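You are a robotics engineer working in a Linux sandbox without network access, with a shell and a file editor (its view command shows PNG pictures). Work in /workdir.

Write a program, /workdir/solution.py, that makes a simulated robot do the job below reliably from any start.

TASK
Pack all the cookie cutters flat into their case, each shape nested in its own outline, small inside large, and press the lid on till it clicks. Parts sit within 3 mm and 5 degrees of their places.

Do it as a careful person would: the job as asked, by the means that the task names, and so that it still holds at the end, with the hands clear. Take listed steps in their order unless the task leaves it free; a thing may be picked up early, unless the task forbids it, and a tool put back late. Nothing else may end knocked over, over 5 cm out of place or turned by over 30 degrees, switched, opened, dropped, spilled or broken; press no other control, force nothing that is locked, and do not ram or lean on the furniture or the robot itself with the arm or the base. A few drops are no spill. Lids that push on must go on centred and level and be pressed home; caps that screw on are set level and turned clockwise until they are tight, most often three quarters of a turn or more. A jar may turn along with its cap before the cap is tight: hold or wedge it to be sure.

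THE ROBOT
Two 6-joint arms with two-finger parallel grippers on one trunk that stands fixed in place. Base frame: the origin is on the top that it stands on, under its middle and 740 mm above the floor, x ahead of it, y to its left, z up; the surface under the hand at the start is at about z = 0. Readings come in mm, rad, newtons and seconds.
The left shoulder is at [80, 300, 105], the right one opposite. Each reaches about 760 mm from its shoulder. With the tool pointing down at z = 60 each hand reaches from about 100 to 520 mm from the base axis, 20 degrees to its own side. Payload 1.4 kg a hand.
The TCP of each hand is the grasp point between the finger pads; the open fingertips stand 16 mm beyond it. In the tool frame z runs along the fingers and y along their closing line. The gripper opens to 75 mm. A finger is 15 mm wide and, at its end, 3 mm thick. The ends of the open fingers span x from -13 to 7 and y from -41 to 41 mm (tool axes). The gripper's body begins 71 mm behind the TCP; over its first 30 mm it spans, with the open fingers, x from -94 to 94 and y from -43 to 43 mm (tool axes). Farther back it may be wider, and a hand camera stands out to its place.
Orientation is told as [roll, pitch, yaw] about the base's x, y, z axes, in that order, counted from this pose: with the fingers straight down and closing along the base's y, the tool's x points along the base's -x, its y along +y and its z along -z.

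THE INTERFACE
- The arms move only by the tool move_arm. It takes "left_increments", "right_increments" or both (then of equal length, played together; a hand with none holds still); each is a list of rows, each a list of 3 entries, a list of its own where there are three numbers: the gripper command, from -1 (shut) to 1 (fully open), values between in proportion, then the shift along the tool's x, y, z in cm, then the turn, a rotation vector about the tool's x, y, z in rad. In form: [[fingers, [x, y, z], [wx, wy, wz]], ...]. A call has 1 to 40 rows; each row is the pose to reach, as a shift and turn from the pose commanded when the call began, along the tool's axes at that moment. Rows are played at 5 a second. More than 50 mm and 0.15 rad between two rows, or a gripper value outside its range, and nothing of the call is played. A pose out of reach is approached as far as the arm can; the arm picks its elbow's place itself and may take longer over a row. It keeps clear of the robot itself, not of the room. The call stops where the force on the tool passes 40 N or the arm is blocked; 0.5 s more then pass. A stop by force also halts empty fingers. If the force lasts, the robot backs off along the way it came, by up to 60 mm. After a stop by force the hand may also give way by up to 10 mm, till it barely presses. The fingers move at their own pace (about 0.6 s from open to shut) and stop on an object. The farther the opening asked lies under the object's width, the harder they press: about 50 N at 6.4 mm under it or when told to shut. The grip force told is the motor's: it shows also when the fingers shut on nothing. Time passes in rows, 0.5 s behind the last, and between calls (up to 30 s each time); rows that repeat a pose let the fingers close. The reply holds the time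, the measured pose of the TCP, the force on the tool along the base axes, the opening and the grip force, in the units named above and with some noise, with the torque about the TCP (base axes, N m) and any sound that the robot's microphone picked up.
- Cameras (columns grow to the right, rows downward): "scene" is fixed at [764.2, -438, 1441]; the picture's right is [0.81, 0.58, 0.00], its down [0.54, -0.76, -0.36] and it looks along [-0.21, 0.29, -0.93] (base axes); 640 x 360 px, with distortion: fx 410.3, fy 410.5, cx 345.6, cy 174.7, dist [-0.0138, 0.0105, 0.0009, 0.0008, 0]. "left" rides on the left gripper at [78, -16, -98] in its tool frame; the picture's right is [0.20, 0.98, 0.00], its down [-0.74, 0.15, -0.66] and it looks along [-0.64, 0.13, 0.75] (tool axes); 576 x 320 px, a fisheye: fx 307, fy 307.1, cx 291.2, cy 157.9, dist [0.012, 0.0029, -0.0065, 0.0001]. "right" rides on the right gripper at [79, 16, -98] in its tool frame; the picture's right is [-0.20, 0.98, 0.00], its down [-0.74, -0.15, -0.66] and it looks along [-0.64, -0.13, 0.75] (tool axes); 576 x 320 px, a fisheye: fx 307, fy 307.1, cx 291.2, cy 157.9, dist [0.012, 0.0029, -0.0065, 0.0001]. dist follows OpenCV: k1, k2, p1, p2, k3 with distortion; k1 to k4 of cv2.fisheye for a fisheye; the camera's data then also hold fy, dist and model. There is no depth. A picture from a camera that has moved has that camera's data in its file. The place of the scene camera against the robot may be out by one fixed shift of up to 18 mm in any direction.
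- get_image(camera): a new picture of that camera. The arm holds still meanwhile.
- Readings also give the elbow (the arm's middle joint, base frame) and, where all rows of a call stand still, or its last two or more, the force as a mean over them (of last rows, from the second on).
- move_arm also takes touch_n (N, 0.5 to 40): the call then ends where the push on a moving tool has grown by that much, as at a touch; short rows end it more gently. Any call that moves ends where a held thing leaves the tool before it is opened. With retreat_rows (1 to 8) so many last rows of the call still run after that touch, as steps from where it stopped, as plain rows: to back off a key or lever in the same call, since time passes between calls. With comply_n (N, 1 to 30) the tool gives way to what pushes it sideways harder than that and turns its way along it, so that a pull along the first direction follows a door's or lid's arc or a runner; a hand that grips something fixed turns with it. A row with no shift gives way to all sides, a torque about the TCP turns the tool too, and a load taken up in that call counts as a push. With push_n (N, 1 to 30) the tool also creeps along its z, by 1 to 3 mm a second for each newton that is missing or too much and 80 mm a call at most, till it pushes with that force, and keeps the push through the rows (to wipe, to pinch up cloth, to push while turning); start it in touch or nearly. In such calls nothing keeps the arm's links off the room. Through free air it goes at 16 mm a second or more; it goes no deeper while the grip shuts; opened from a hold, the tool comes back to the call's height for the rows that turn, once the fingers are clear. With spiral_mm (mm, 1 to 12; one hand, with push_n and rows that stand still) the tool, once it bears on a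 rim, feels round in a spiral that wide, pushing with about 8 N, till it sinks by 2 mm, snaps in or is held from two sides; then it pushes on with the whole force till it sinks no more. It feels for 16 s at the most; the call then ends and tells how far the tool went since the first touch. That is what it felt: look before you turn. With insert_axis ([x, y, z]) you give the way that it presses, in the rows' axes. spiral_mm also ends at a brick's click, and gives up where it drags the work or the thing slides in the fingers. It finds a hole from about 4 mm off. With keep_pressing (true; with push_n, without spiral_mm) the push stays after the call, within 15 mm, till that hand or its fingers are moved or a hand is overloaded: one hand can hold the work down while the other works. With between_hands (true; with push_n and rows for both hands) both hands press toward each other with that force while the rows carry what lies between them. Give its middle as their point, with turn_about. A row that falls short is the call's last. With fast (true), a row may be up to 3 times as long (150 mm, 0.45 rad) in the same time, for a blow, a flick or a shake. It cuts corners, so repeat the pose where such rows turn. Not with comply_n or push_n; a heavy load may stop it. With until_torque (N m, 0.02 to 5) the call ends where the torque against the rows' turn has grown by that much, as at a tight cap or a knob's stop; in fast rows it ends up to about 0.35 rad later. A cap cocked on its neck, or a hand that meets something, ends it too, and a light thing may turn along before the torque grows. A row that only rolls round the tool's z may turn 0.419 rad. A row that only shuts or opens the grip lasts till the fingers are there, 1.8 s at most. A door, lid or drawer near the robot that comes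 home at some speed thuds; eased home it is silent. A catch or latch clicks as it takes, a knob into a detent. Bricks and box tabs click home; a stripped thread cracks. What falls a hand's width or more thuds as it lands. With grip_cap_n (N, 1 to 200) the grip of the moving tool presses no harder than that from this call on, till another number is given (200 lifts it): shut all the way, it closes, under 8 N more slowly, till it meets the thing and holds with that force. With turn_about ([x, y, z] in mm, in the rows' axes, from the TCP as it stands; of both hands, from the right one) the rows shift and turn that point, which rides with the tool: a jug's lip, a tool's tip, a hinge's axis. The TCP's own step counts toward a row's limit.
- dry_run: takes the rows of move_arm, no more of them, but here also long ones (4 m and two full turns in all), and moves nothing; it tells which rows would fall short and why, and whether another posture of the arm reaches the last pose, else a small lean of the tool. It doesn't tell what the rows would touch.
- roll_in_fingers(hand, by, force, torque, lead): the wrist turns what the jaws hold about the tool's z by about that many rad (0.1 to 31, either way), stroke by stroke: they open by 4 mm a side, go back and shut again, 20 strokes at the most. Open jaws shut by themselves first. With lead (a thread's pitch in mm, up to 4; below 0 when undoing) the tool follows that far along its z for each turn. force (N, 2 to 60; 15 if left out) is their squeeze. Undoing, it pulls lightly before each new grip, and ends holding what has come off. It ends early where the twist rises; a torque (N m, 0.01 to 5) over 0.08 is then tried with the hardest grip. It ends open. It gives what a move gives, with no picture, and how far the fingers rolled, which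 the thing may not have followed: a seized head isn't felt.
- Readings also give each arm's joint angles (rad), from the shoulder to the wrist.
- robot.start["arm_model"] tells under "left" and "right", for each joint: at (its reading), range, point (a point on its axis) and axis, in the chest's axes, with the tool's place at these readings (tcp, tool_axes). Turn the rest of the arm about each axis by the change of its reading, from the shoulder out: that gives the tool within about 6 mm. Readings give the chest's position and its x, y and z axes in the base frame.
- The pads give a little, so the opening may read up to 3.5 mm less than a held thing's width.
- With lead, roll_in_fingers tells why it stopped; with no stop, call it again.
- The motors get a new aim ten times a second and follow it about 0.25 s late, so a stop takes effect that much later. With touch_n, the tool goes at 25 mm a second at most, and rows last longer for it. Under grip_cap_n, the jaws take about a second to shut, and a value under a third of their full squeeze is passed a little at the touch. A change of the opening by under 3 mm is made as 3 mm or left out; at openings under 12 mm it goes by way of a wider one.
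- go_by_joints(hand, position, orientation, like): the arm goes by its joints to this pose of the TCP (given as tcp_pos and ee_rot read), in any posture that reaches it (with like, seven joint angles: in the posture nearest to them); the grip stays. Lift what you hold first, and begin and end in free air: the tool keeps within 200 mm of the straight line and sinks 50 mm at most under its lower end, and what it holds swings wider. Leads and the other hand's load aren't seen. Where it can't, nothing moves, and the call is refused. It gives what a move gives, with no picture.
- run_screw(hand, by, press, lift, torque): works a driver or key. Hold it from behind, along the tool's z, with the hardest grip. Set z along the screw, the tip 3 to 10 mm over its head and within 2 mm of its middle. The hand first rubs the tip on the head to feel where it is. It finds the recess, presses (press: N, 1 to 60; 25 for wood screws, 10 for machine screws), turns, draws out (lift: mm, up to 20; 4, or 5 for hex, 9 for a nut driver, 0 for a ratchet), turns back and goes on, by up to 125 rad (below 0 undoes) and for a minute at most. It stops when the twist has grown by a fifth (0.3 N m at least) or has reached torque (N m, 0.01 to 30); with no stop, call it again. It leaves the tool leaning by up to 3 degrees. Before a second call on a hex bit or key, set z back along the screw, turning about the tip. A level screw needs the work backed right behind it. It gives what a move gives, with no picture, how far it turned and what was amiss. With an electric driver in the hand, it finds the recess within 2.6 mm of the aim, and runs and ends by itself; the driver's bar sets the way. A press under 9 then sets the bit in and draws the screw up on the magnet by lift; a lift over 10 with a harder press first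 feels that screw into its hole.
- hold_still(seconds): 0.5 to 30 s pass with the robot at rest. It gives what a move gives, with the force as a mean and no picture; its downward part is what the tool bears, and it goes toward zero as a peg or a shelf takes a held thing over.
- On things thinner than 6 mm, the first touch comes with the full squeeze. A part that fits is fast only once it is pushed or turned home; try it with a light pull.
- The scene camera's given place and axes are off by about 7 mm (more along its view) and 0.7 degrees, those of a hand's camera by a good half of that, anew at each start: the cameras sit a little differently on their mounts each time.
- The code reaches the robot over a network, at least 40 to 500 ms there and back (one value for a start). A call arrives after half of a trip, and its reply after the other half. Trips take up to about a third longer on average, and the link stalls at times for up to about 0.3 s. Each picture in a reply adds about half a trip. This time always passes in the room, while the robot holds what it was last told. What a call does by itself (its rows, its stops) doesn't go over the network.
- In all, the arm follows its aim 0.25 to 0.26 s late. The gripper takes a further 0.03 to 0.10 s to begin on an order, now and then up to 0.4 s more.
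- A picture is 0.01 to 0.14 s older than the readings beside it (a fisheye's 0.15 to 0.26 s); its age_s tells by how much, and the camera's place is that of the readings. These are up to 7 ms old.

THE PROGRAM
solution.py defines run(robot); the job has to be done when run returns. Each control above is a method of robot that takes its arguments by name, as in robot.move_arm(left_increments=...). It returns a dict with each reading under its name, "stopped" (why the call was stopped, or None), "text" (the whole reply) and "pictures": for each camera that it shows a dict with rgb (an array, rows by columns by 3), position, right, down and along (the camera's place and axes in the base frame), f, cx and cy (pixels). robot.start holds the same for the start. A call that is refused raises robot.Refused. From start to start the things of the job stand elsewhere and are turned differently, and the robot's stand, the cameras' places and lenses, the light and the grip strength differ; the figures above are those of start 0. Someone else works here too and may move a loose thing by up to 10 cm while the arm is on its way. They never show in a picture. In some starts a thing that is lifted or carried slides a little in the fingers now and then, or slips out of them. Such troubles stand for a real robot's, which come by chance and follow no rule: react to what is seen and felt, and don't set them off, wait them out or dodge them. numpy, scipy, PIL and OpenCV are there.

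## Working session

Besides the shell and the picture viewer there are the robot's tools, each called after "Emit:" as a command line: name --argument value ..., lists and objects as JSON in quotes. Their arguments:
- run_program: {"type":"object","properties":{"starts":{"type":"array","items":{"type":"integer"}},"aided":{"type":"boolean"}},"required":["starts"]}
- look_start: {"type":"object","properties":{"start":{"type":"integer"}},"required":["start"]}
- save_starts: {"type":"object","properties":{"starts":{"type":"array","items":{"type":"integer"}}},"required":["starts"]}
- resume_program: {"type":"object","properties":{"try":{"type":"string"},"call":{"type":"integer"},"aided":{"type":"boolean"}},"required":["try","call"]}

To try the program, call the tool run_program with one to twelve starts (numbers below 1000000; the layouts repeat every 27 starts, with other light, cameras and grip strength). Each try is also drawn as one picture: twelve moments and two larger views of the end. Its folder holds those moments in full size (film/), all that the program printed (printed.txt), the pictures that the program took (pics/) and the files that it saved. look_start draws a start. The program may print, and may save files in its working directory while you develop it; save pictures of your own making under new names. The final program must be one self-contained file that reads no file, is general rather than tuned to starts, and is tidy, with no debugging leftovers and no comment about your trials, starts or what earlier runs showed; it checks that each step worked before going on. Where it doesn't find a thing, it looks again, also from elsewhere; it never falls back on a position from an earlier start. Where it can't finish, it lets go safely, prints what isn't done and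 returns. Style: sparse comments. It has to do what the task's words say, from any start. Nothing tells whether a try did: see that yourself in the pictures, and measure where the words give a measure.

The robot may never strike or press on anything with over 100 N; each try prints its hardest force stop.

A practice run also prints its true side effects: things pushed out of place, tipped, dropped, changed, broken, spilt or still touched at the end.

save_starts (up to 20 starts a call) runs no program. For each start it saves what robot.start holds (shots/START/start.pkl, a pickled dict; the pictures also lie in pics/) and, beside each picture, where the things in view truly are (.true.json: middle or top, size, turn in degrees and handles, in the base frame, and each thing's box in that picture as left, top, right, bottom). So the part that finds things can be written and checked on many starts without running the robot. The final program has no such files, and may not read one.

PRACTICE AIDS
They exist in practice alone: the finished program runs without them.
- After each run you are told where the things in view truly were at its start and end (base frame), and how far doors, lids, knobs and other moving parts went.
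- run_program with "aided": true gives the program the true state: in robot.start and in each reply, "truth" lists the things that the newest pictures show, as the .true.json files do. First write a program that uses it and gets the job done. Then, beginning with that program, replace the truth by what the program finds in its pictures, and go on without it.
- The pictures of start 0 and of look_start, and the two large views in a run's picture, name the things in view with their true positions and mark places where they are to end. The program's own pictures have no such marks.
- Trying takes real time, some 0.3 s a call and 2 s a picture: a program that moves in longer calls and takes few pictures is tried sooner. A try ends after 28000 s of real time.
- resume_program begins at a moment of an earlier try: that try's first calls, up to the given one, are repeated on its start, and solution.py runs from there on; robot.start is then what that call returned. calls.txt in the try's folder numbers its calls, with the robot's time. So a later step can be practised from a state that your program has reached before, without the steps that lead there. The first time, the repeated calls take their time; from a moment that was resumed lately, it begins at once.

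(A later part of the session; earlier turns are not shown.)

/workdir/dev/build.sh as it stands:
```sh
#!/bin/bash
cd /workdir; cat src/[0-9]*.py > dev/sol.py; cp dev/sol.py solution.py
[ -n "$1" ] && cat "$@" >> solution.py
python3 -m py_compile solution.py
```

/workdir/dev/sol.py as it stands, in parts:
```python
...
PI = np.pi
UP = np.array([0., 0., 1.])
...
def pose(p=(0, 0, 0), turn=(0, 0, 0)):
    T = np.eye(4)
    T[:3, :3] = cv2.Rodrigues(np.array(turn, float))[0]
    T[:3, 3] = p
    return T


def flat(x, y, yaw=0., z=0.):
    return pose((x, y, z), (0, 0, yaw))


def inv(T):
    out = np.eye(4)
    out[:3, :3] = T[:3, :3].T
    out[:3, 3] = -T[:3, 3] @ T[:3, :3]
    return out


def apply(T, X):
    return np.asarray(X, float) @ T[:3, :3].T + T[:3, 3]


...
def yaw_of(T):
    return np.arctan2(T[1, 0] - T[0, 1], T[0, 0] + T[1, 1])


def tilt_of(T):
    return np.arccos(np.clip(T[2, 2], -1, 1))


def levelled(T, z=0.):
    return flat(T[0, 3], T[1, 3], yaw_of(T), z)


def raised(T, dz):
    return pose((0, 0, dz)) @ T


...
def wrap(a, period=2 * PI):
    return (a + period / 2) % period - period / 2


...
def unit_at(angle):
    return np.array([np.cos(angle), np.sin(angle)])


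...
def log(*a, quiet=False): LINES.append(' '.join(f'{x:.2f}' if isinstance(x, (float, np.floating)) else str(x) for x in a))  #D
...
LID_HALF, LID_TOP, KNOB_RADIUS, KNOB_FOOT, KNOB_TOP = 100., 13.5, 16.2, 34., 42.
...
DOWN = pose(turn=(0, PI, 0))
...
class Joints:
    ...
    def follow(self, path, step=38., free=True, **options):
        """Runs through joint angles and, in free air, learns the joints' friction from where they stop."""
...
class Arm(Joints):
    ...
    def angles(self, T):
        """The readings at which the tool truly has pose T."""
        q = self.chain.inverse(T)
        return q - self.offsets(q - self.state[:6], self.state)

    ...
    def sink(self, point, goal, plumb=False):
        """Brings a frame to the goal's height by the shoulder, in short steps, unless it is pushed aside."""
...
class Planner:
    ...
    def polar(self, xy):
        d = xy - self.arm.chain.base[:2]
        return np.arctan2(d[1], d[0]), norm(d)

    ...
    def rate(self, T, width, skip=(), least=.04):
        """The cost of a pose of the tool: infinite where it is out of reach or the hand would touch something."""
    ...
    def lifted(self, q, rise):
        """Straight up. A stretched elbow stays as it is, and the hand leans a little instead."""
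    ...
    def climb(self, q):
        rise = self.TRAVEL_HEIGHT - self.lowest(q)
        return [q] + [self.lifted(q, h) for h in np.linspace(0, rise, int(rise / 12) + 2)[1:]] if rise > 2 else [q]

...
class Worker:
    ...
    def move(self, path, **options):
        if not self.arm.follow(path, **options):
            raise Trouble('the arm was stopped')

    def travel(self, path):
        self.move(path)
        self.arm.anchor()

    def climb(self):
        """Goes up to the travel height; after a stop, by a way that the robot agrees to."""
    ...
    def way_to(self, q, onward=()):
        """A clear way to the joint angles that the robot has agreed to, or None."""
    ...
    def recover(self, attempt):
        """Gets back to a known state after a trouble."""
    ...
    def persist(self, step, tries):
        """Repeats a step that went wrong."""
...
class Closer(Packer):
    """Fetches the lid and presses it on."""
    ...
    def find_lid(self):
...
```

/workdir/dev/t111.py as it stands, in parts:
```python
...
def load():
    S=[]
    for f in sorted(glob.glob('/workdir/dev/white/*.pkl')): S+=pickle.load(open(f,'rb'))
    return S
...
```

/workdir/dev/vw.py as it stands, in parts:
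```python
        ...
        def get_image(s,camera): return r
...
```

```bash
cd /workdir; for s in 357 33 54 0 3 26; do echo == $s; grep -E "LIDAT|dragged|take|TROUBLE|push (from|to)|pick " runs/064_start$s/log.txt | cut -c1-210 | head -48; done
```

```text
== 357
LIDAT right [852.3  53.6] 867.63 6.42 [([849.0, 55.0, 21.0], 31.0)]
LIDAT left [867.3  53.9] 843.98 -42.55 [([849.0, 55.0, 21.0], 31.0)]
TROUBLE the lid is out of reach 
LIDAT right [856.2  46.2] 868.19 7.76 [([849.0, 55.0, 21.0], 31.0)]
LIDAT left [867.4  54.5] 843.95 -42.66 [([849.0, 55.0, 21.0], 31.0)]
TROUBLE the lid is out of reach 
LIDAT right [856.9  45.1] 868.35 7.97 [([849.0, 55.0, 21.0], 31.0)]
LIDAT left [867.1  55. ] 843.55 -42.62 [([849.0, 55.0, 21.0], 31.0)]
TROUBLE the lid is out of reach 
LIDAT right [857.1  44.8] 868.41 8.05 [([849.0, 55.0, 21.0], 31.0)]
LIDAT left [867.5  56. ] 843.60 -42.67 [([849.0, 55.0, 21.0], 31.0)]
TROUBLE the lid is out of reach 
LIDAT right [857.5  42.9] 868.04 8.15 [([849.0, 55.0, 21.0], 31.0)]
LIDAT left [867.   56.1] 843.05 -42.68 [([849.0, 55.0, 21.0], 31.0)]
TROUBLE the lid is out of reach 
== 33
LIDAT right [793.7  59.1] 816.92 3.73 [([793.0, 60.0, 21.0], 30.0)]
push from [ 0.9 -1.6 -0.4] [774.2 -90.8   3.8] lid [793.7  59.1] 0.52 816.92
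push to [-7.9 10.9 -3.9] [713.3  -5.7  16.1] lid [771.4 114.5] 0.19 823.41
LIDAT right [788.2 114.8] 838.10 -16.48 [([783.0, 125.0, 21.0], 14.0)]
push from [-0.6 -0.4 -1. ] [735.6 -23.3   5.2] lid [788.2 114.8] 0.23 838.10
push to [-16.6   3.    1.2] [714.2  24.9   6.8] lid [783.  144.3] 0.06 848.64
LIDAT right [783.1 136.6] 844.70 -24.04 [([780.0, 146.0, 21.0], 8.0)]
LIDAT left [797.6 148.5] 753.15 20.17 [([780.0, 146.0, 21.0], 8.0)]
pick lid [797.6 148.5  -0.9] cost 25.64 q [ -208.4  1043.5  1011.1    91.1  -206.4 -1681.2] tilt 1.06 26
take lid 15 18.20 [ 5.8 -2.8 -1.2]
dragged True [799.2 150.6] 0.00 7.66
LIDAT left [813.4 149.2] 768.45 21.39 [([798.0, 145.0, 21.0], 9.0)]
pick lid [813.4 149.2  -0. ] cost 28.21 q [ -207.2  1106.5   996.6   -59.7  -220.6 -1657.9] tilt 1.16 26
take lid 15 17.80 [ 3.2 -1.1  1.3]
dragged True [814.6 148.8] 0.30 6.70
LIDAT left [822.9 147.2] 778.19 22.05 [([811.0, 145.0, 21.0], 10.0)]
pick lid [822.9 147.2   0.1] cost 30.20 q [ -211.7  1171.6  1052.5  -347.3  -239.7 -1619.2] tilt 1.32 26
take lid 15 16.80 [ 6.2 -1.2 -0.8]
dragged False [821.3 145.7] 0.00 10.89
LIDAT left [834.  145.7] 789.39 21.57 [([822.0, 146.0, 21.0], 10.0)]
pick lid [834.  145.7  -0. ] cost 32.02 q [-184.8 1227.5  939.5 -291.7  244.1 1644.1] tilt 1.32 26
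take lid 15 0.00 [-0.3 -0.1 -3.4]
TROUBLE the fingers missed the lid 
LIDAT right [834.1 139.9] 890.40 -20.23 [([827.0, 144.0, 21.0], 10.0)]
LIDAT left [840.4 145.2] 795.72 22.05 [([827.0, 144.0, 21.0], 10.0)]
pick lid [840.4 145.2  -0.8] cost 36.86 q [ -212.   1240.3   912.1  -276.8  -241.4 -1620.4] tilt 1.32 26
take lid 15 0.00 [-0.6 -2.7  2. ]
TROUBLE the fingers missed the lid 
LIDAT right [829.1 141.7] 886.94 -20.05 [([827.0, 144.0, 21.0], 10.0)]
LIDAT left [840.5 146.4] 795.56 21.92 [([827.0, 144.0, 21.0], 10.0)]
pick lid [840.5 146.4  -0.6] cost 36.77 q [-182.5 1238.9  915.2 -277.7  252.  1650.5] tilt 1.32 26
    self.take_lid()
  File "solution.py", line 2476, in take_lid
== 54
LIDAT right [ 822.1 -106.7] 786.43 15.80 [([805.0, -118.0, 21.0], 120.0)]
pick lid [ 822.1 -106.7   -0.3] cost 31.05 q [ 262.  1194.9  994.7 -303.4  269.9 1613.6] tilt 1.32 26
take lid 15 15.90 [ 5.6 -2.2 -1. ]
dragged False [ 817.5 -108.9] 0.00 6.66
LIDAT right [ 832.6 -106.1] 796.78 15.36 [([819.0, -117.0, 21.0], 119.0)]
pick lid [ 832.6 -106.1   -0.1] cost 37.24 q [  231.2  1244.4   905.   -267.   -218.  -1646. ] tilt 1.32 26
take lid 15 0.00 [-2.5 -0.8 -9.1]
TROUBLE the fingers missed the lid 
LIDAT right [ 833.3 -105.7] 797.50 15.41 [([819.0, -117.0, 21.0], 119.0)]
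pick lid [ 833.3 -105.7   -0.4] cost 37.55 q [ 259.4 1245.8  900.  -264.6  274.1 1624. ] tilt 1.32 26
take lid 15 0.00 [-0.7  0.  -0.9]
TROUBLE the fingers missed the lid 
LIDAT right [ 832.8 -104. ] 797.46 15.47 [([819.0, -117.0, 21.0], 119.0)]
pick lid [ 832.8 -104.    -0.1] cost 37.49 q [  232.4  1246.    902.9  -268.   -216.5 -1644.8] tilt 1.32 26
take lid 15 0.00 [ -5.    0.5 -12.9]
TROUBLE the fingers missed the lid 
LIDAT right [ 832.5 -100.6] 798.05 15.52 [([820.0, -117.0, 21.0], 119.0)]
pick lid [ 832.5 -100.6   -0.2] cost 37.83 q [  236.3  1249.5   895.5  -264.6  -216.2 -1643.6] tilt 1.32 26
take lid 15 0.00 [-4.4  0.7 -6. ]
TROUBLE the fingers missed the lid 
LIDAT right [ 834.4 -105.9] 798.52 15.33 [([821.0, -116.0, 21.0], 119.0)]
pick lid [ 834.4 -105.9   -0.1] cost 38.15 q [  228.3  1252.2   889.   -261.8  -217.1 -1644.2] tilt 1.32 26
take lid 15 0.00 [ -4.5   1.7 -13.7]
TROUBLE the fingers missed the lid 
    if not self.take_lid() and self.nearer_to_idle(Lid(self.table.lid)):
  File "solution.py", line 2476, in take_lid
== 0
LIDAT right [ 822.4 -107. ] 786.50 15.95 [([805.0, -118.0, 21.0], 120.0)]
pick lid [ 822.4 -107.    -0.2] cost 31.06 q [  236.4  1194.8   993.9  -301.9  -219.9 -1654.1] tilt 1.32 26
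take lid 15 16.00 [ 5.9 -0.6 -0.3]
dragged False [399.2 188. ] 0.00 10.07
LIDAT right [407.9 197.8] 607.36 12.04 [([398.0, 194.0, 21.0], 157.0)]
pick lid [407.9 197.8   0.2] cost 53.08 q [962.2 903.4 981.5 584.9  20.1 -14.2] tilt 0.72 60
TROUBLE the fingers did not get down beside the lid 
LIDAT right [409.2 194. ] 604.98 12.40 [([398.0, 194.0, 21.0], 157.0)]
pick lid [409.2 194.   -0.1] cost 53.58 q [1058.5  945.2  916.   655.9  497.8  522.2] tilt 0.80 60
take lid 32.40 31.00 [0.4 0.4 0.4]
TROUBLE the lid does not come down on the table 
TROUBLE the lid does not come down on the table 
TROUBLE the lid does not come down on the table 
TROUBLE the lid does not come down on the table 
== 3
LIDAT right [ 809.3 -121.5] 770.19 -15.23 [([807.0, -121.0, 21.0], 89.0)]
pick lid [ 809.3 -121.5   -0.3] cost 28.80 q [  227.5  1117.3   967.9   -89.2  -231.4 -1622.4] tilt 1.16 26
take lid 15 17.80 [ 6.4  2.5 -1.2]
dragged True [ 672.5 -335.2] 0.00 13.32
LIDAT right [ 687.6 -306.5] 627.55 0.95 [([697.0, -286.0, 21.0], 89.0)]
pick lid [ 687.6 -306.5    2.2] cost 53.39 q [ -9.1 913.9 981.  445.6  -7.6  55.2] tilt 0.80 60
take lid 32.40 31.10 [-0.7 -0.3 -1.3]
TROUBLE the lid does not come down on the table 
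TROUBLE the lid does not come down on the table 
LIDAT right [ 354.5 -474.6] 342.12 30.73 [([358.0, -475.0, 32.0], 90.0)]
pick lid [ 354.5 -474.6    7.3] cost 0.35 q [-574.4  552.6 1438.3 1226.1  -81.9    8.2] tilt 0.00 60
take lid 32.40 31.10 [-0.4 -0.3 -0.1]
== 26
LIDAT right [ 816.2 -183.1] 765.29 37.44 [([809.0, -181.0, 21.0], 135.0)]
pick lid [ 816.2 -183.1    0.6] cost 27.28 q [  145.8  1042.2  1072.5  -142.8  -236.6 -1606.4] tilt 1.16 26
take lid 15 18.10 [ 6.4 -3.5 -0.8]
dragged True [ 782.9 -182.4] 0.00 13.79
LIDAT right [ 804.2 -189. ] 752.50 32.92 [([802.0, -179.0, 21.0], 132.0)]
pick lid [ 804.2 -189.    -0. ] cost 25.56 q [  151.3  1026.4  1013.6    27.8  -220.9 -1662.6] tilt 1.06 26
take lid 15 18.70 [ 5.6 -3.  -1.6]
dragged True [ 661.8 -293.2] 0.00 9.58
LIDAT right [ 686.5 -264.1] 627.58 38.67 [([697.0, -247.0, 21.0], 132.0)]
pick lid [ 686.5 -264.1   -0.1] cost 53.39 q [  66.5  906.6 1012.3  390.9  -15.9   25. ] tilt 0.80 60
take lid 32.40 31.10 [-1.4  0.9 -0.2]
TROUBLE the lid does not come down on the table 
TROUBLE the lid does not come down on the table 
TROUBLE the lid does not come down on the table 
TROUBLE the lid does not come down on the table 
TROUBLE the lid does not come down on the table 
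```

```bash
cd /workdir; sed -n 1,139p src/20_parts.py | grep -n -E "LID|KNOB|CASE_" | head -30
```

```text
4:CASE_HALF, CASE_FOOT, CASE_FLOOR, CASE_RIDGE, CASE_RIM = 95.6, 4.2, 8., 13., 34.6
5:LID_HALF, LID_TOP, KNOB_RADIUS, KNOB_FOOT, KNOB_TOP = 100., 13.5, 16.2, 34., 42.
115:    rings = [(grown(large_outline(shape), 5.15) + at, 3.7, CASE_FLOOR, CASE_RIDGE, 'brown', 'ridge')
117:    body = Body(rings + [(square(CASE_HALF), 3., CASE_FOOT, CASE_RIM, 'white', 'box')], 3.5)
118:    body.points[body.points[:, 2] == CASE_FOOT, :2] *= 1.006
124:        t = (LID_TOP - eye[2]) / (X[:, 2] - eye[2])
126:        return super().hides(eye, X, beyond) | (t > 0) & (t < min(beyond, .99)) & (np.abs(hit[:, :2]).max(1) < LID_HALF)
131:    return LidBody([(square(LID_HALF), LID_HALF - 1, 0., LID_TOP, 'red', 'box'),
132:                    (circle(KNOB_RADIUS), KNOB_RADIUS - 1, KNOB_FOOT, KNOB_TOP, 'wood', 'box')], 3.5)
```

```bash
cd /workdir; ls -t dev | head -30; ls runs | tail -50 | tr '\n' ' '; for r in runs/059_* runs/060_* runs/061_*; do echo $r; grep -E "LIDAT|push (from|to)|waddl|TRIAL" $r/log.txt | cut -c1-200 | head -14; done | head -120
```

```text
sol.py
m11.py
m10.py
e146.py
t147.py
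t141.py
e145.py
t145.py
t146.py
e144.py
t144.py
e143.py
t143.py
t142.py
e142.py
e141.py
e140.py
t133.py
t132.py
m9.py
t131.py
t130.py
t124.py
t123.py
t122.py
t121.py
t120.py
zoom.py
sheet.py
final_052.py
056_start276 056_start282 056_start283 056_start284 056_start285 056_start286 056_start303 057_start276 057_start287 057_start288 057_start289 057_start290 057_start291 057_start330 057_start357 058_start10 058_start2 058_start23 058_start234 058_start26 058_start357 059_start2 060_start221 060_start23 060_start234 060_start289 060_start46 060_start52 061_start0 061_start26 061_start3 061_start30 061_start357 061_start54 062_start0 062_start3 062_start30 062_start33 062_start357 062_start54 063_start221 063_start23 063_start26 063_start52 064_start0 064_start26 064_start3 064_start33 064_start357 064_start54 runs/059_start2
runs/060_start221
TRIAL 20 1.10 0 q3 1.21 gap 18.40 18.00 close 2.20 0 1.86 z 36.30 tool -38.36 1.30 lid -36.97 21.00 0
TRIAL 7 1.22 -4 q3 1.28 gap 17.20 0.00 close 4.12 0 3.51 z 36.51 tool -34.78 -1.52 lid -7.57 21.00 0
TRIAL 20 1.32 -4 q3 1.32 gap 11.10 0.00 close 13.60 0 2.54 z 38.65 tool 1.29 3.10 lid 0.96 21.00 0
TRIAL 7 1.32 -4 q3 1.14 gap 16.00 0.00 close 3.16 0 2.30 z 37.81 tool -19.24 0.04 lid -0.29 21.00 0
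TRIAL 20 1.10 -4 q3 0.84 gap 17.90 0.00 close 3.16 0 2.80 z 36.53 tool -22.60 0.31 lid -2.49 21.00 0
TRIAL 7 1.10 0 q3 0.76 gap 18.50 0.00 close 4.12 0 2.92 z 37.33 tool -27.94 3.35 lid -9.20 21.00 0
TRIAL 7 1.32 0 q3 1.03 gap 16.20 0.00 close 2.87 0 0.62 z 37.37 tool -21.51 -3.13 lid -3.16 21.00 0
TRIAL 7 1.22 0 q3 0.89 gap 17.20 0.00 close 4.12 0 3.68 z 37.29 tool -35.57 -0.42 lid -19.25 21.00 0
TRIAL 20 1.32 0 q3 1.09 gap 16.80 0.00 close 0.96 0 0.05 z 36.56 tool -25.90 -2.72 lid -0.96 21.00 0
TRIAL 20 1.22 -4 q3 0.97 gap 12.10 0.00 close 14.56 0 5.55 z 38.26 tool 0.24 1.40 lid 3.16 21.00 0
TRIAL 7 1.10 -4 q3 0.46 gap 18.50 0.00 close 3.16 0 2.70 z 36.27 tool -4.10 7.04 lid 9.48 21.00 0
TRIAL 20 1.22 0 q3 0.52 gap 17.20 0.00 close 3.16 0 1.50 z 37.09 tool -7.75 6.85 lid 6.32 21.00 0
TRIAL 7 1.32 0 q3 0.47 gap 17.00 0.00 close 1.92 0 -1.02 z 36.42 tool -8.23 -3.89 lid 7.56 21.00 0
runs/060_start23
TRIAL 20 1.32 0 q3 1.31 gap 16.80 0.00 close 2.00 0 1.26 z 37.20 tool -29.27 1.99 lid 0.00 21.00 0
TRIAL 7 1.32 0 q3 1.24 gap 17.00 0.00 close 2.00 0 0.27 z 36.89 tool -33.91 2.95 lid -10.95 21.00 0
TRIAL 7 1.10 0 q3 1.09 gap 18.40 17.90 close 3.00 0 2.91 z 36.79 tool -38.60 1.02 lid -36.14 21.00 0
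TRIAL 20 1.10 -4 q3 1.07 gap 18.20 17.90 close 3.00 0 2.76 z 36.73 tool -38.84 1.25 lid -37.10 21.00 0
TRIAL 7 1.22 -4 q3 1.16 gap 17.20 17.00 close 4.00 0 4.15 z 37.12 tool -39.23 1.16 lid -38.01 21.00 0
TRIAL 7 1.10 -4 q3 1.01 gap 18.60 15.00 close 3.95 0 3.63 z 36.87 tool -38.55 2.55 lid -32.06 21.00 0
TRIAL 20 1.22 0 q3 1.10 gap 17.50 0.00 close 3.00 0 3.30 z 37.68 tool -36.32 1.05 lid -6.99 21.00 0
TRIAL 7 1.22 0 q3 1.09 gap 17.50 0.00 close 3.00 0 3.73 z 37.83 tool -40.20 -1.36 lid -19.98 21.00 0
TRIAL 20 1.10 0 q3 1.06 gap 18.40 17.90 close 3.00 0 3.14 z 36.72 tool -38.89 1.35 lid -37.15 21.00 0
TRIAL 20 1.32 -4 q3 1.26 gap 16.60 0.00 close 2.00 0 1.05 z 36.55 tool -25.64 2.37 lid -1.00 21.00 0
TRIAL 7 1.32 -4 q3 1.18 gap 17.00 0.00 close 2.00 0 1.12 z 36.63 tool -26.66 0.38 lid -3.00 21.00 0
TRIAL 20 1.22 -4 q3 1.04 gap 17.20 17.00 close 3.05 0 3.27 z 36.95 tool -39.60 1.34 lid -37.95 21.00 0
TRIAL 20 1.32 -4 q3 1.34 gap 14.70 0.00 close 5.99 0 3.47 z 37.54 tool -21.92 1.50 lid 2.00 21.00 0
TRIAL 20 1.10 0 q3 1.04 gap 18.40 17.90 close 3.00 0 3.38 z 36.81 tool -38.91 1.10 lid -37.16 21.00 0
runs/060_start234
TRIAL 20 1.22 -4 q3 1.49 gap 17.00 1.00 close 0.12 0 3.34 z 39.21 tool -37.21 -0.26 lid -9.01 21.00 0
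TRIAL 20 1.32 0 q3 1.57 gap 15.40 0.00 close 6.08 0 2.71 z 38.33 tool -27.24 -1.90 lid 4.10 21.00 0
TRIAL 7 1.10 0 q3 1.32 gap 18.50 18.20 close 2.96 0 2.78 z 36.69 tool -39.03 2.51 lid -37.48 21.00 0
TRIAL 20 1.32 -4 q3 1.43 gap 16.30 0.00 close 4.11 0 1.62 z 36.81 tool -24.69 0.33 lid 3.12 21.00 0
TRIAL 7 1.22 -4 q3 1.28 gap 17.50 0.00 close 3.95 0 3.43 z 35.56 tool -39.89 5.22 lid -25.48 21.00 0
TRIAL 20 1.10 -4 q3 1.30 gap 18.20 18.00 close 3.95 0 2.71 z 36.05 tool -39.53 2.69 lid -38.63 21.00 0
TRIAL 20 1.22 0 q3 1.37 gap 17.30 16.80 close 1.97 0 0.71 z 36.25 tool -40.48 2.67 lid -38.79 21.00 0
TRIAL 20 1.10 0 q3 1.23 gap 18.20 18.00 close 2.96 0 2.18 z 36.49 tool -38.70 2.64 lid -37.64 21.00 0
TRIAL 7 1.22 0 q3 1.33 gap 17.50 17.30 close 1.97 0 2.41 z 35.82 tool -38.99 2.68 lid -36.66 21.00 0
TRIAL 7 1.10 -4 q3 1.20 gap 18.50 0.00 close 3.95 0 2.89 z 36.29 tool -31.95 0.05 lid -9.20 21.00 0
TRIAL 7 1.32 -4 q3 1.38 gap 16.80 16.80 close 1.97 0 0.38 z 36.30 tool -39.47 3.18 lid -38.83 21.00 0
TRIAL 7 1.32 0 q3 1.34 gap 16.10 15.80 close 3.95 0 0.24 z 37.15 tool -38.52 2.74 lid -38.00 21.00 0
TRIAL 7 1.10 -4 q3 0.94 gap 18.20 18.00 close 3.95 0 2.87 z 36.65 tool -37.96 3.39 lid -37.33 21.00 0
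TRIAL 20 1.22 -4 q3 1.03 gap 17.30 17.00 close 2.97 0 3.49 z 35.97 tool -37.61 2.68 lid -36.65 21.00 0
runs/060_start289
TRIAL 7 1.10 -4 q3 1.42 gap 18.30 18.00 close 4.11 0 2.97 z 36.28 tool -38.95 2.19 lid -38.59 21.00 0
TRIAL 20 1.10 -4 q3 1.25 gap 17.70 17.40 close 4.11 0 3.07 z 37.38 tool -38.96 2.34 lid -37.32 21.00 0
TRIAL 7 1.10 0 q3 1.20 gap 18.30 18.30 close 3.16 0 3.06 z 36.96 tool -38.96 1.78 lid -38.26 21.00 0
TRIAL 20 1.32 0 q3 1.36 gap 16.80 0.00 close 2.21 0 0.33 z 36.84 tool -30.39 -1.76 lid 0.00 21.00 0
TRIAL 7 1.22 0 q3 1.23 gap 17.70 0.00 close 3.16 0 2.17 z 36.34 tool -20.26 -0.59 lid -2.53 21.00 0
TRIAL 20 1.10 0 q3 1.06 gap 18.00 17.70 close 4.11 0 2.67 z 37.25 tool -39.29 2.07 lid -39.21 21.00 0
TRIAL 20 1.22 -4 q3 1.13 gap 17.40 16.50 close 3.16 0 3.32 z 36.48 tool -39.29 2.49 lid -37.64 21.00 0
TRIAL 20 1.22 0 q3 1.08 gap 17.40 0.00 close 3.16 0 2.95 z 37.63 tool -35.32 -3.01 lid -12.01 21.00 0
TRIAL 7 1.22 -4 q3 1.11 gap 8.70 0.00 close 16.45 0 6.51 z 40.03 tool 0.90 2.08 lid 1.90 21.00 0
TRIAL 7 1.32 0 q3 0.93 gap 16.20 0.00 close 2.85 0 1.57 z 37.34 tool -18.92 -1.46 lid -3.16 21.00 0
TRIAL 20 1.32 -4 q3 0.80 gap 16.50 0.00 close 2.21 0 2.80 z 37.49 tool -14.40 0.02 lid 1.90 21.00 0
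TRIAL 7 1.32 -4 q3 0.61 gap 16.80 0.00 close 2.21 0 2.24 z 36.93 tool -10.51 -2.39 lid 3.81 21.00 0
runs/060_start46
TRIAL 7 1.10 -4 q3 1.42 gap 18.50 18.40 close 4.11 0 3.14 z 36.26 tool -37.91 1.79 lid -37.95 21.00 0
TRIAL 20 1.10 -4 q3 1.39 gap 18.10 18.00 close 3.80 0 2.75 z 36.77 tool -36.70 1.71 lid -36.04 21.00 0
TRIAL 7 1.10 0 q3 1.36 gap 18.60 18.00 close 3.80 0 2.93 z 37.07 tool -37.97 2.25 lid -36.35 21.00 0
TRIAL 20 1.32 0 q3 1.51 gap 16.90 16.70 close 0.95 0 1.40 z 37.43 tool -39.91 1.99 lid -38.59 21.00 0
TRIAL 7 1.22 0 q3 1.41 gap 17.90 17.20 close 4.12 0 3.18 z 36.93 tool -39.81 2.12 lid -38.29 21.00 0
TRIAL 20 1.10 0 q3 1.29 gap 18.40 18.10 close 4.11 0 3.51 z 37.63 tool -38.53 1.85 lid -38.56 21.00 0
TRIAL 20 1.22 -4 q3 1.37 gap 17.30 17.10 close 4.11 0 3.56 z 37.14 tool -39.42 2.13 lid -39.21 21.00 0
TRIAL 20 1.22 0 q3 1.33 gap 17.30 17.10 close 1.90 0 2.37 z 36.94 tool -40.97 1.85 lid -40.47 21.00 0
TRIAL 7 1.22 -4 q3 1.32 gap 17.50 17.10 close 4.12 0 3.42 z 33.37 tool -39.57 2.63 lid -38.24 21.00 0
TRIAL 7 1.32 0 q3 1.34 gap 17.20 17.10 close 1.26 0 -0.34 z 36.64 tool -39.40 2.01 lid -37.98 21.00 0
TRIAL 20 1.32 -4 q3 1.28 gap 16.80 16.30 close 1.26 0 0.55 z 36.91 tool -40.44 2.29 lid -39.88 21.00 0
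TRIAL 7 1.32 -4 q3 1.17 gap 17.10 17.10 close 1.90 0 2.05 z 36.76 tool -39.07 2.10 lid -39.21 21.00 0
TRIAL 20 1.32 -4 q3 1.08 gap 16.90 16.60 close 2.21 0 2.00 z 37.34 tool -39.93 2.53 lid -38.58 21.00 0
TRIAL 20 1.32 0 q3 1.30 gap 17.10 16.70 close 2.21 0 2.23 z 38.35 tool -39.96 1.98 lid -38.65 21.00 0
runs/060_start52
TRIAL 7 1.32 -4 q3 1.20 gap 17.10 16.30 close 1.99 0 1.03 z 36.74 tool -40.06 0.79 lid -37.60 21.00 0
TRIAL 7 1.32 0 q3 1.17 gap 16.70 16.70 close 2.99 0 0.65 z 37.05 tool -40.38 0.57 lid -39.60 21.00 0
TRIAL 7 1.22 -4 q3 1.05 gap 17.50 17.50 close 4.08 0 3.43 z 36.96 tool -39.86 0.96 lid -38.63 21.00 0
TRIAL 20 1.10 0 q3 1.20 gap 18.20 17.90 close 4.08 0 3.26 z 36.93 tool -40.03 0.93 lid -38.51 21.00 0
TRIAL 7 1.10 0 q3 1.20 gap 18.60 18.20 close 3.09 0 3.45 z 36.95 tool -38.94 0.88 lid -36.52 21.00 0
TRIAL 20 1.22 0 q3 1.29 gap 17.50 16.30 close 2.98 0 2.55 z 37.64 tool -39.68 0.68 lid -36.43 21.00 0
TRIAL 20 1.22 -4 q3 1.27 gap 17.50 17.10 close 3.98 0 3.52 z 37.21 tool -39.11 0.93 lid -37.42 21.00 0
TRIAL 20 1.32 -4 q3 1.32 gap 16.70 0.40 close 1.99 0 1.75 z 36.59 tool -37.27 -1.32 lid -3.09 21.00 0
TRIAL 20 1.32 0 q3 1.28 gap 16.70 16.30 close 2.10 0 0.10 z 36.38 tool -40.03 1.05 lid -38.64 21.00 0
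TRIAL 20 1.10 -4 q3 1.09 gap 18.20 17.90 close 2.98 0 2.91 z 36.60 tool -39.50 0.78 lid -37.54 21.00 0
TRIAL 7 1.22 0 q3 1.17 gap 17.50 17.10 close 2.98 0 3.61 z 37.19 tool -40.58 0.89 lid -37.43 21.00 0
TRIAL 7 1.10 -4 q3 1.05 gap 18.20 18.20 close 3.98 0 3.61 z 36.68 tool -39.19 0.87 lid -37.44 21.00 0
TRIAL 7 1.22 0 q3 1.13 gap 17.90 0.00 close 2.98 0 3.35 z 37.27 tool -38.77 6.34 lid -25.29 21.00 0
TRIAL 7 1.10 0 q3 1.16 gap 18.60 18.20 close 4.09 0 2.67 z 36.90 tool -39.86 0.90 lid -38.54 21.00 0
runs/061_start0
LIDAT right [ 822.2 -106.7] 786.41 16.09 [([805.0, -118.0, 21.0], 120.0)]
push from [ 0.7  8.9 -3.5] [ 802.  -257.5   14.7] lid [ 822.2 -106.7] 0.53 786.41
push to [-0.3  0.9  2.3] [ 716.2 -172.9    3.9] lid [787.4 -58.3] 0.11 766.57
LIDAT right [ 821.1 -107.1] 785.29 15.46 [([804.0, -117.0, 21.0], 119.0)]
push from [ 1.   4.9 -1.9] [ 798.7 -257.4   10.2] lid [ 821.1 -107.1] 0.52 785.29
push to [-7.2  2.1  4.6] [ 718.3 -178.7    2.8] lid [786.9 -58.4] 0.10 766.08
LIDAT right [810.9 -87.5] 780.51 6.30 [([795.0, -96.0, 21.0], 112.0)]
push from [ 0.6  6.5 -1.3] [ 774.8 -233.3   11. ] lid [810.9 -87.5] 0.39 780.51
push to [-7.6  3.5  1. ] [ 721.3 -174.9    6.6] lid [790.1 -53.5] 0.11 770.65
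LIDAT right [802.3 -51.8] 782.74 -8.33 [([788.0, -60.0, 21.0], 100.0)]
push from [-2.2 -4.  -1.2] [690.2  53.8   9. ] lid [802.3 -51.8] 0.18 782.74
push to [-11.1  -3.6   2. ] [678.5 -22.2   6. ] lid [802.8 -91.7] 0.46 771.50
LIDAT right [811.9 -72.2] 785.76 2.41 [([798.0, -85.0, 21.0], 109.0)]
push from [ 1.8  5.  -4. ] [ 767.  -214.9   11.5] lid [811.9 -72.2] 0.34 785.76
runs/061_start26
LIDAT right [ 805.7 -184. ] 754.78 36.37 [([809.0, -181.0, 21.0], 135.0)]
LIDAT right [ 607.8 -379.6] 553.65 40.45 [([611.0, -378.0, 21.0], 122.0)]
LIDAT right [ 604.7 -381.1] 550.82 40.31 [([611.0, -378.0, 21.0], 122.0)]
runs/061_start3
LIDAT right [ 809.6 -121.8] 770.47 -15.39 [([807.0, -121.0, 21.0], 89.0)]
push from [-2.2 -5.2 -2.1] [719.1   4.1  10.6] lid [ 809.6 -121.8] -0.03 770.47
push to [-3.5 -1.3  0.5] [ 683.3 -110.8    5.4] lid [ 801.9 -180.8] 0.39 751.37
LIDAT right [ 813.2 -142.5] 769.41 -8.88 [([811.0, -136.0, 21.0], 93.0)]
push from [-0.2 -4.4 -1.9] [715.7 -25.7   9.7] lid [ 813.2 -142.5] 0.05 769.41
push to [-8.  -5.6 -0.5] [ 694.9 -100.5    9. ] lid [ 808.7 -182.2] 0.33 757.82
LIDAT right [ 820.7 -178.1] 770.36 5.74 [([820.0, -172.0, 21.0], 105.0)]
push from [-2.5  1.  -2.2] [ 762.5 -321.4    7.3] lid [ 820.7 -178.1] 0.26 770.36
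push to [-8.3  3.3  1.8] [ 721.5 -254.2    5.7] lid [ 804.3 -141.8] -0.02 760.89
LIDAT right [ 820.8 -161.6] 773.23 -1.64 [([819.0, -150.0, 21.0], 99.0)]
push from [ 1.3 -4.  -2.8] [714.9 -55.8   9.9] lid [ 820.8 -161.6] 0.15 773.23
push to [-10.3  -4.8   0.8] [ 703.5 -111.1    7.5] lid [ 819.4 -191.5] 0.36 767.01grep: runs/059_start2/log.txt: No such file or directory
```

```bash
cd /workdir; cat dev/harness.py | head -70; cat dev/t147.py; cat dev/t144.py | head -50; sed -n 1,67p src/40_kin.py
```

```text
import pickle, time, traceback
LOG=[]; LIMIT=900
class Spy:
    def __init__(s,robot): s.r=robot; s.start=robot.start; s.Refused=robot.Refused
    def __getattr__(s,name):
        def f(**kw):
            t=time.time()
            if len(LOG)>LIMIT: raise RuntimeError('call limit')
            try: r=getattr(s.r,name)(**kw)
            except s.Refused as e: LOG.append(dict(call=name,kw=kw,refused=str(e))); raise
            k=dict(r)
            if 'pictures' in k: k['pictures']={c:dict(p,rgb=cv2.imencode('.png',np.asarray(p['rgb']))[1]) for c,p in k['pictures'].items()}
            LOG.append(dict(call=name,kw=kw,r=k,dt=time.time()-t))
            if name=='get_image': log('#%d'%len(LOG),kw['camera'])
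            return r
        return f
real_run=run
def run(robot):
    t=time.time()
    try: dev_main(Spy(robot))
    except Exception: log(traceback.format_exc()); print(traceback.format_exc()[-200:])
    finally:
        print('calls',len(LOG),'real',round(time.time()-t))
        if True:
            pickle.dump((robot.start,LOG),open('log.pkl','wb')); open('log.txt','w').write('\n'.join(LINES))
exec(open('t141.py').read().split('for dist in')[0])
for d in (710,730,750,760,765,770,775,780,785,790,795,800,805):
    place=flat(*job.arm.chain.base[:2]+d*unit_at(.24),.5); t.lid=place
    o=[]
    for steep in (True,False):
        G=plan.knob_pinches(place,steep)
        if G:
            T=inv(G[0].open); t0=time.time(); L=plan.lane(place,G[0])
            o.append((round(tilt_of(T@DOWN),2),round(norm(apply(T,(0,0,16))[:2])),L and [round(plan.polar((X@G[0].shut)[:2,3])[1]) for X in L[::4]],round(time.time()-t0,1)))
    print(d,o)
exec(open('t141.py').read().split('for dist in')[0].replace('Fake(0)','Fake(6)'))
t.case=flat(517,-80,0)
for x in (793,810,820):
    place=flat(x,60,np.radians(30)); out=[]
    for k in range(5):
        t.lid=place; p=next(plan.lid_pushes(place),None)
        if p is None: break
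        place=p[1]; out.append((len(p[0])-2,place[:2,3].round().tolist(),round(norm(place[:2,3]-[60,300]))))
    print(out)
# ---------------------------------------------------------------- the arms

SHOULDER, UPPER_ARM, FOREARM, FOREARM_BEND, WRIST = 20., 264., 252.2, .2402, 73.9
TCP = np.array([44.1, 0., 166.3])
DOWN = pose(turn=(0, PI, 0))
BY_BASE, BY_SHOULDER, BY_WRIST = np.eye(6)[[0, 1, 3]]


class Chain:
    """Kinematics of an arm, with the joints of both arms counted like those of the right one."""

    def __init__(self, start, side):
        model = start['arm_model'][side]
        self.base = np.array(start['chest position']) + np.r_[model['point'][0][:2], model['point'][1][2]]
        limits = np.array(model['range'])[[0, 1, 3, 4, 5, 6]] - np.array([0, 0, 0, 0, PI / 2, 0])[:, None]
        if side == 'left':
            limits[0] = -limits[0, ::-1]
        self.low, self.high = limits.T
        self.low[2] = FOREARM_BEND + .1

    def joints(self, q):
        """Places of the elbow, the wrist's first joint and its middle."""
        a = np.array([q[1], q[1] + q[2] - FOREARM_BEND, q[1] + q[2] + q[3]])
        links = np.array([UPPER_ARM, FOREARM, WRIST])
        r = SHOULDER + np.cumsum(links * np.sin(a))
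        return self.base + np.c_[r * np.cos(q[0]), r * np.sin(q[0]), np.cumsum(links * np.cos(a))]

    def loads(self, q):
        """Measures of the weight that hangs on the shoulder, the elbow and the wrist."""
        elbow, wrist, hand = norm((self.joints(q) - self.base)[:, :2]) * np.r_[np.sign(q[1] + .08), 1, 1]
        hand += 55 * np.sin(q[1] + q[2] + q[3])
        return np.array([hand + .8 * wrist + 1.2 * elbow, hand + .8 * wrist - 1.8 * elbow, hand - wrist]) / 1000

    def forward(self, q):
        T = (pose(self.joints(q)[2], (0, 0, q[0])) @ pose(turn=(0, q[1] + q[2] + q[3], 0))
             @ pose(turn=(q[4], 0, 0)) @ pose(turn=(0, 0, q[5])))
        T[:3, 3] += T[:3, :3] @ TCP
        return T

    def inverse(self, T):
        """Joint angles for a pose; the elbow stays just short of straight where it is too far."""
        w = apply(T, -TCP) - self.base
        swing = np.arctan2(w[1], w[0])
        M = flat(0, 0, -swing)[:3, :3] @ T[:3, :3]
        pitch = np.arctan2(M[0, 2], M[2, 2]) % (2 * PI)
        r, z = np.hypot(*w[:2]) - SHOULDER - WRIST * np.sin(pitch), w[2] - WRIST * np.cos(pitch)
        bend = np.arccos(np.clip((r * r + z * z - UPPER_ARM ** 2 - FOREARM ** 2) / (2 * UPPER_ARM * FOREARM), -1, .989))
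        lift = np.arctan2(r, z) - np.arctan2(FOREARM * np.sin(bend), UPPER_ARM + FOREARM * np.cos(bend))
        return np.array([swing, lift, bend + FOREARM_BEND, pitch - lift - bend - FOREARM_BEND,
                         -np.arcsin(np.clip(M[1, 2], -1, 1)), np.arctan2(M[1, 0], M[1, 1])])

    def jacobian(self, q):
        """Shift and turn of the tool, in its own axes, for each joint."""
        back = inv(self.forward(q))
        return np.array([twist(back @ self.forward(q + 1e-5 * e)) for e in np.eye(6)]).T / 1e-5

    def margin(self, q):
        """How far the joints stay from their ends and the elbow from straight."""
        return min((q - self.low).min(), (self.high - q).min(), (q[2] - FOREARM_BEND - .12) / 2)


def read_pose(reply, side):
    T = pose(reply[side + '_tcp_pos'])
    T[:3, :3] = Rotation.from_euler('xyz', reply[side + '_ee_rot']).as_matrix() @ DOWN[:3, :3]
    return T
```

```bash
cd /workdir; cat > dev/m12.py <<'EOF'
LIMIT=330
def lid_truth(job):
    r=job.robot.get_image(camera='scene')
    return next((flat(*t['centre'][:2],np.radians(t['yaw'])) for t in r['truth'] if 'lid' in t['name']),None)
def trace(job,poses,each=None):
    arm,lead=job.arm,np.zeros(3)
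    for k,T in enumerate(poses):
        arm.follow([arm.angles(pose(lead)@T)],step=6,free=False)
        miss=(T-arm.tool()@pose((0,0,16))@pose((0,0,-16)))[:3,3]
        miss=apply(T,16*UP)-apply(arm.tool(),16*UP)
        lead=np.clip(lead+miss*[.7,.7,.5],-15,15)
        if each: each(k,miss)
def dev_main(robot):
    global print
    import builtins; say=builtins.print; print=lambda *a:None
    job=Closer(robot); job.persist(job.prepare,3); table=job.table; res=[]
    table.loose=[]; table.list_cutters=lambda spots:None
    arm,plan=job.arm,job.plan
    hooks=[1.2,1.05,.9,1.2]
    try:
      for trial in range(9):
        try:
            lid=job.find_lid(); place=levelled(lid.place); swing,R=plan.polar(place[:2,3])
            t0=lid_truth(job); S=flat(*(place-t0)[:2,3]); yaw0=wrap(yaw_of(place)-yaw_of(t0),PI/2)
            res.append(f'{R:.0f}')
            if R<745 and hooks and trial%2==0:
                tilt=hooks.pop(0)
                def hook(back,z):
                    return flat(*place[:2,3],swing)@pose((KNOB_RADIUS-back,0,KNOB_TOP+z),(0,-tilt,0))@DOWN@flat(0,0,PI/2,-16+8)
                q=arm.angles(hook(0,3)); path=job.way_to(plan.lifted(q,25),[q])
                if not path: res.append('nohook'); continue
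                arm.opening=0; job.travel(path); arm.follow([plan.lifted(q,r) for r in (15,8,0)],step=8,free=False)
                tip=pose(apply(hook(0,3),16*UP)); arm.sink(inv(hook(0,3))@tip,tip)
                log('HOOK',tilt,R,'miss',arm.miss(np.eye(4),hook(0,3))[:3],'tip',apply(inv(flat(*place[:2,3],swing)),apply(arm.tool(),16*UP)))
                for back in (0,10,20,30,40,50):
                    arm.follow([arm.angles(hook(back,-12))],step=5,free=False)
                    t=S@lid_truth(job); F=flat(*t[:2,3],swing)
                    log(' H',back,'lid R',plan.polar(t[:2,3])[1],'tip',apply(inv(F),apply(arm.tool(),16*UP)),arm.reply[arm.side+'_force'])
                job.climb(); table.lid=levelled(t); continue
            options=[]
            for face,lever,off in itertools.product(np.arange(4)*PI/2,(30,40,50,60,70,80),(0,.2,.4)):
                rel=wrap(yaw_of(place)+face-swing); side=np.sign(rel); theta=abs(rel)-PI/2
                if not -.25<theta<.6: continue
                def tool(spot,clear):
                    sw,reach=plan.polar(spot[:2,3]); tilt=np.interp(reach+120*off**2,(500,700,758),(.05,.8,1.12))
                    return flat(*spot[:2,3],sw+side*off,4)@pose((0,-side*(6+clear),0),(0,-tilt,0))@DOWN@flat(0,0,side*PI/2,-16)
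                places,spots=[place],[]
                n=int((97-lever)/6)+1
                for k in range(n):
                    l=side*(lever+6*k); spots.append(places[-1]@flat(0,0,face)@flat(-LID_HALF,l))
                    f=unit_at(side*.3); torque=-100*f[1]-l*f[0]
                    places.append(places[-1]@flat(*10*unit_at(face+side*.3),10*torque/125**2))
                    if abs(wrap(yaw_of(places[-1])+face-swing))-PI/2<-.3: break
                poses=[tool(spots[0],14),tool(spots[0],5)]+[tool(s,-1) for s in spots]
                if all(plan.rate(raised(T,4),0,['lid']*(k>0),.025)<np.inf for k,T in enumerate(poses)):
                    options.append((plan.polar(places[-1][:2,3])[1]+20*max(theta-off,0),poses,face,side,theta,lever,off,places[-1]))
            for cost,poses,face,side,theta,lever,off,end in sorted(options,key=lambda o:o[0])[:6]:
                stroke=[arm.angles(T) for T in poses]; path=job.way_to(plan.lifted(stroke[0],30),stroke)
                if path: break
            else: res.append('nopush'); break
            arm.opening=0; job.travel(path); job.move([plan.lifted(stroke[0],r) for r in (20,10,0)],step=12,free=False)
            tip=pose(apply(poses[0],16*UP)); arm.sink(inv(poses[0])@tip,tip)
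            log('PUSH R',R,'theta',theta,'lever',lever,'off',off,'side',side,'tilt',tilt_of(poses[0]@DOWN),'pred',plan.polar(end[:2,3])[1],len(poses))
            st={'t':place}
            def each(k,miss):
                t=S@lid_truth(job); t=flat(*t[:2,3],yaw_of(place)+wrap(yaw_of(t)+yaw0-yaw_of(place),PI/2)); st['t']=t
                tipf=apply(inv(t@flat(0,0,face)),apply(arm.tool(),16*UP)); d=inv(place@flat(0,0,face))@t@flat(0,0,face)
                log(' P',k,'miss',miss,'tip',tipf*[1,side,1],'lid',d[:2,3]*[1,side],np.degrees(yaw_of(d))*side,'R',plan.polar(t[:2,3])[1])
            trace(job,poses[1:],each)
            table.lid=st['t']
            job.move([arm.angles(arm.tool()@pose((-8,0,0)))],step=8,free=False); job.climb()
        except Trouble as e:
            log('TROUBLE',e); res.append('T'); job.recover(1)
    finally:
      print=say; print(' '.join(res))
EOF
dev/build.sh dev/harness.py dev/m12.py; python3 -c "import solution"; python3 - <<'EOF'
import json,glob,numpy as np
for s in range(27):
    f=glob.glob(f'/workdir/shots/{s}/**/*scene*.true.json',recursive=True)[0]
    d=json.load(open(f)); T=d if isinstance(d,list) else d.get('things',d)
    l=[t for t in T if 'lid' in t['name']][0]; c=[t for t in T if t['name']=='cookie cutter case'][0]
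    p=np.array(l['centre'][:2]); print(s,p,l['yaw'],'L %.0f R %.0f'%(np.hypot(*(p-[60,300])),np.hypot(*(p-[60,-300]))),'case',c['centre'][:2])
EOF
```

```text
0 [ 805. -118.] 120.0 L 854 R 767 case [438.0, -198.0]
1 [ 590. -389.] 24.0 L 869 R 537 case [320.0, -300.0]
2 [ 742. -263.] 69.0 L 884 R 683 case [438.0, -198.0]
3 [ 807. -121.] 89.0 L 857 R 768 case [438.0, -198.0]Traceback (most recent call last):
  File "<stdin>", line 5, in <module>
IndexError: list index out of range
```

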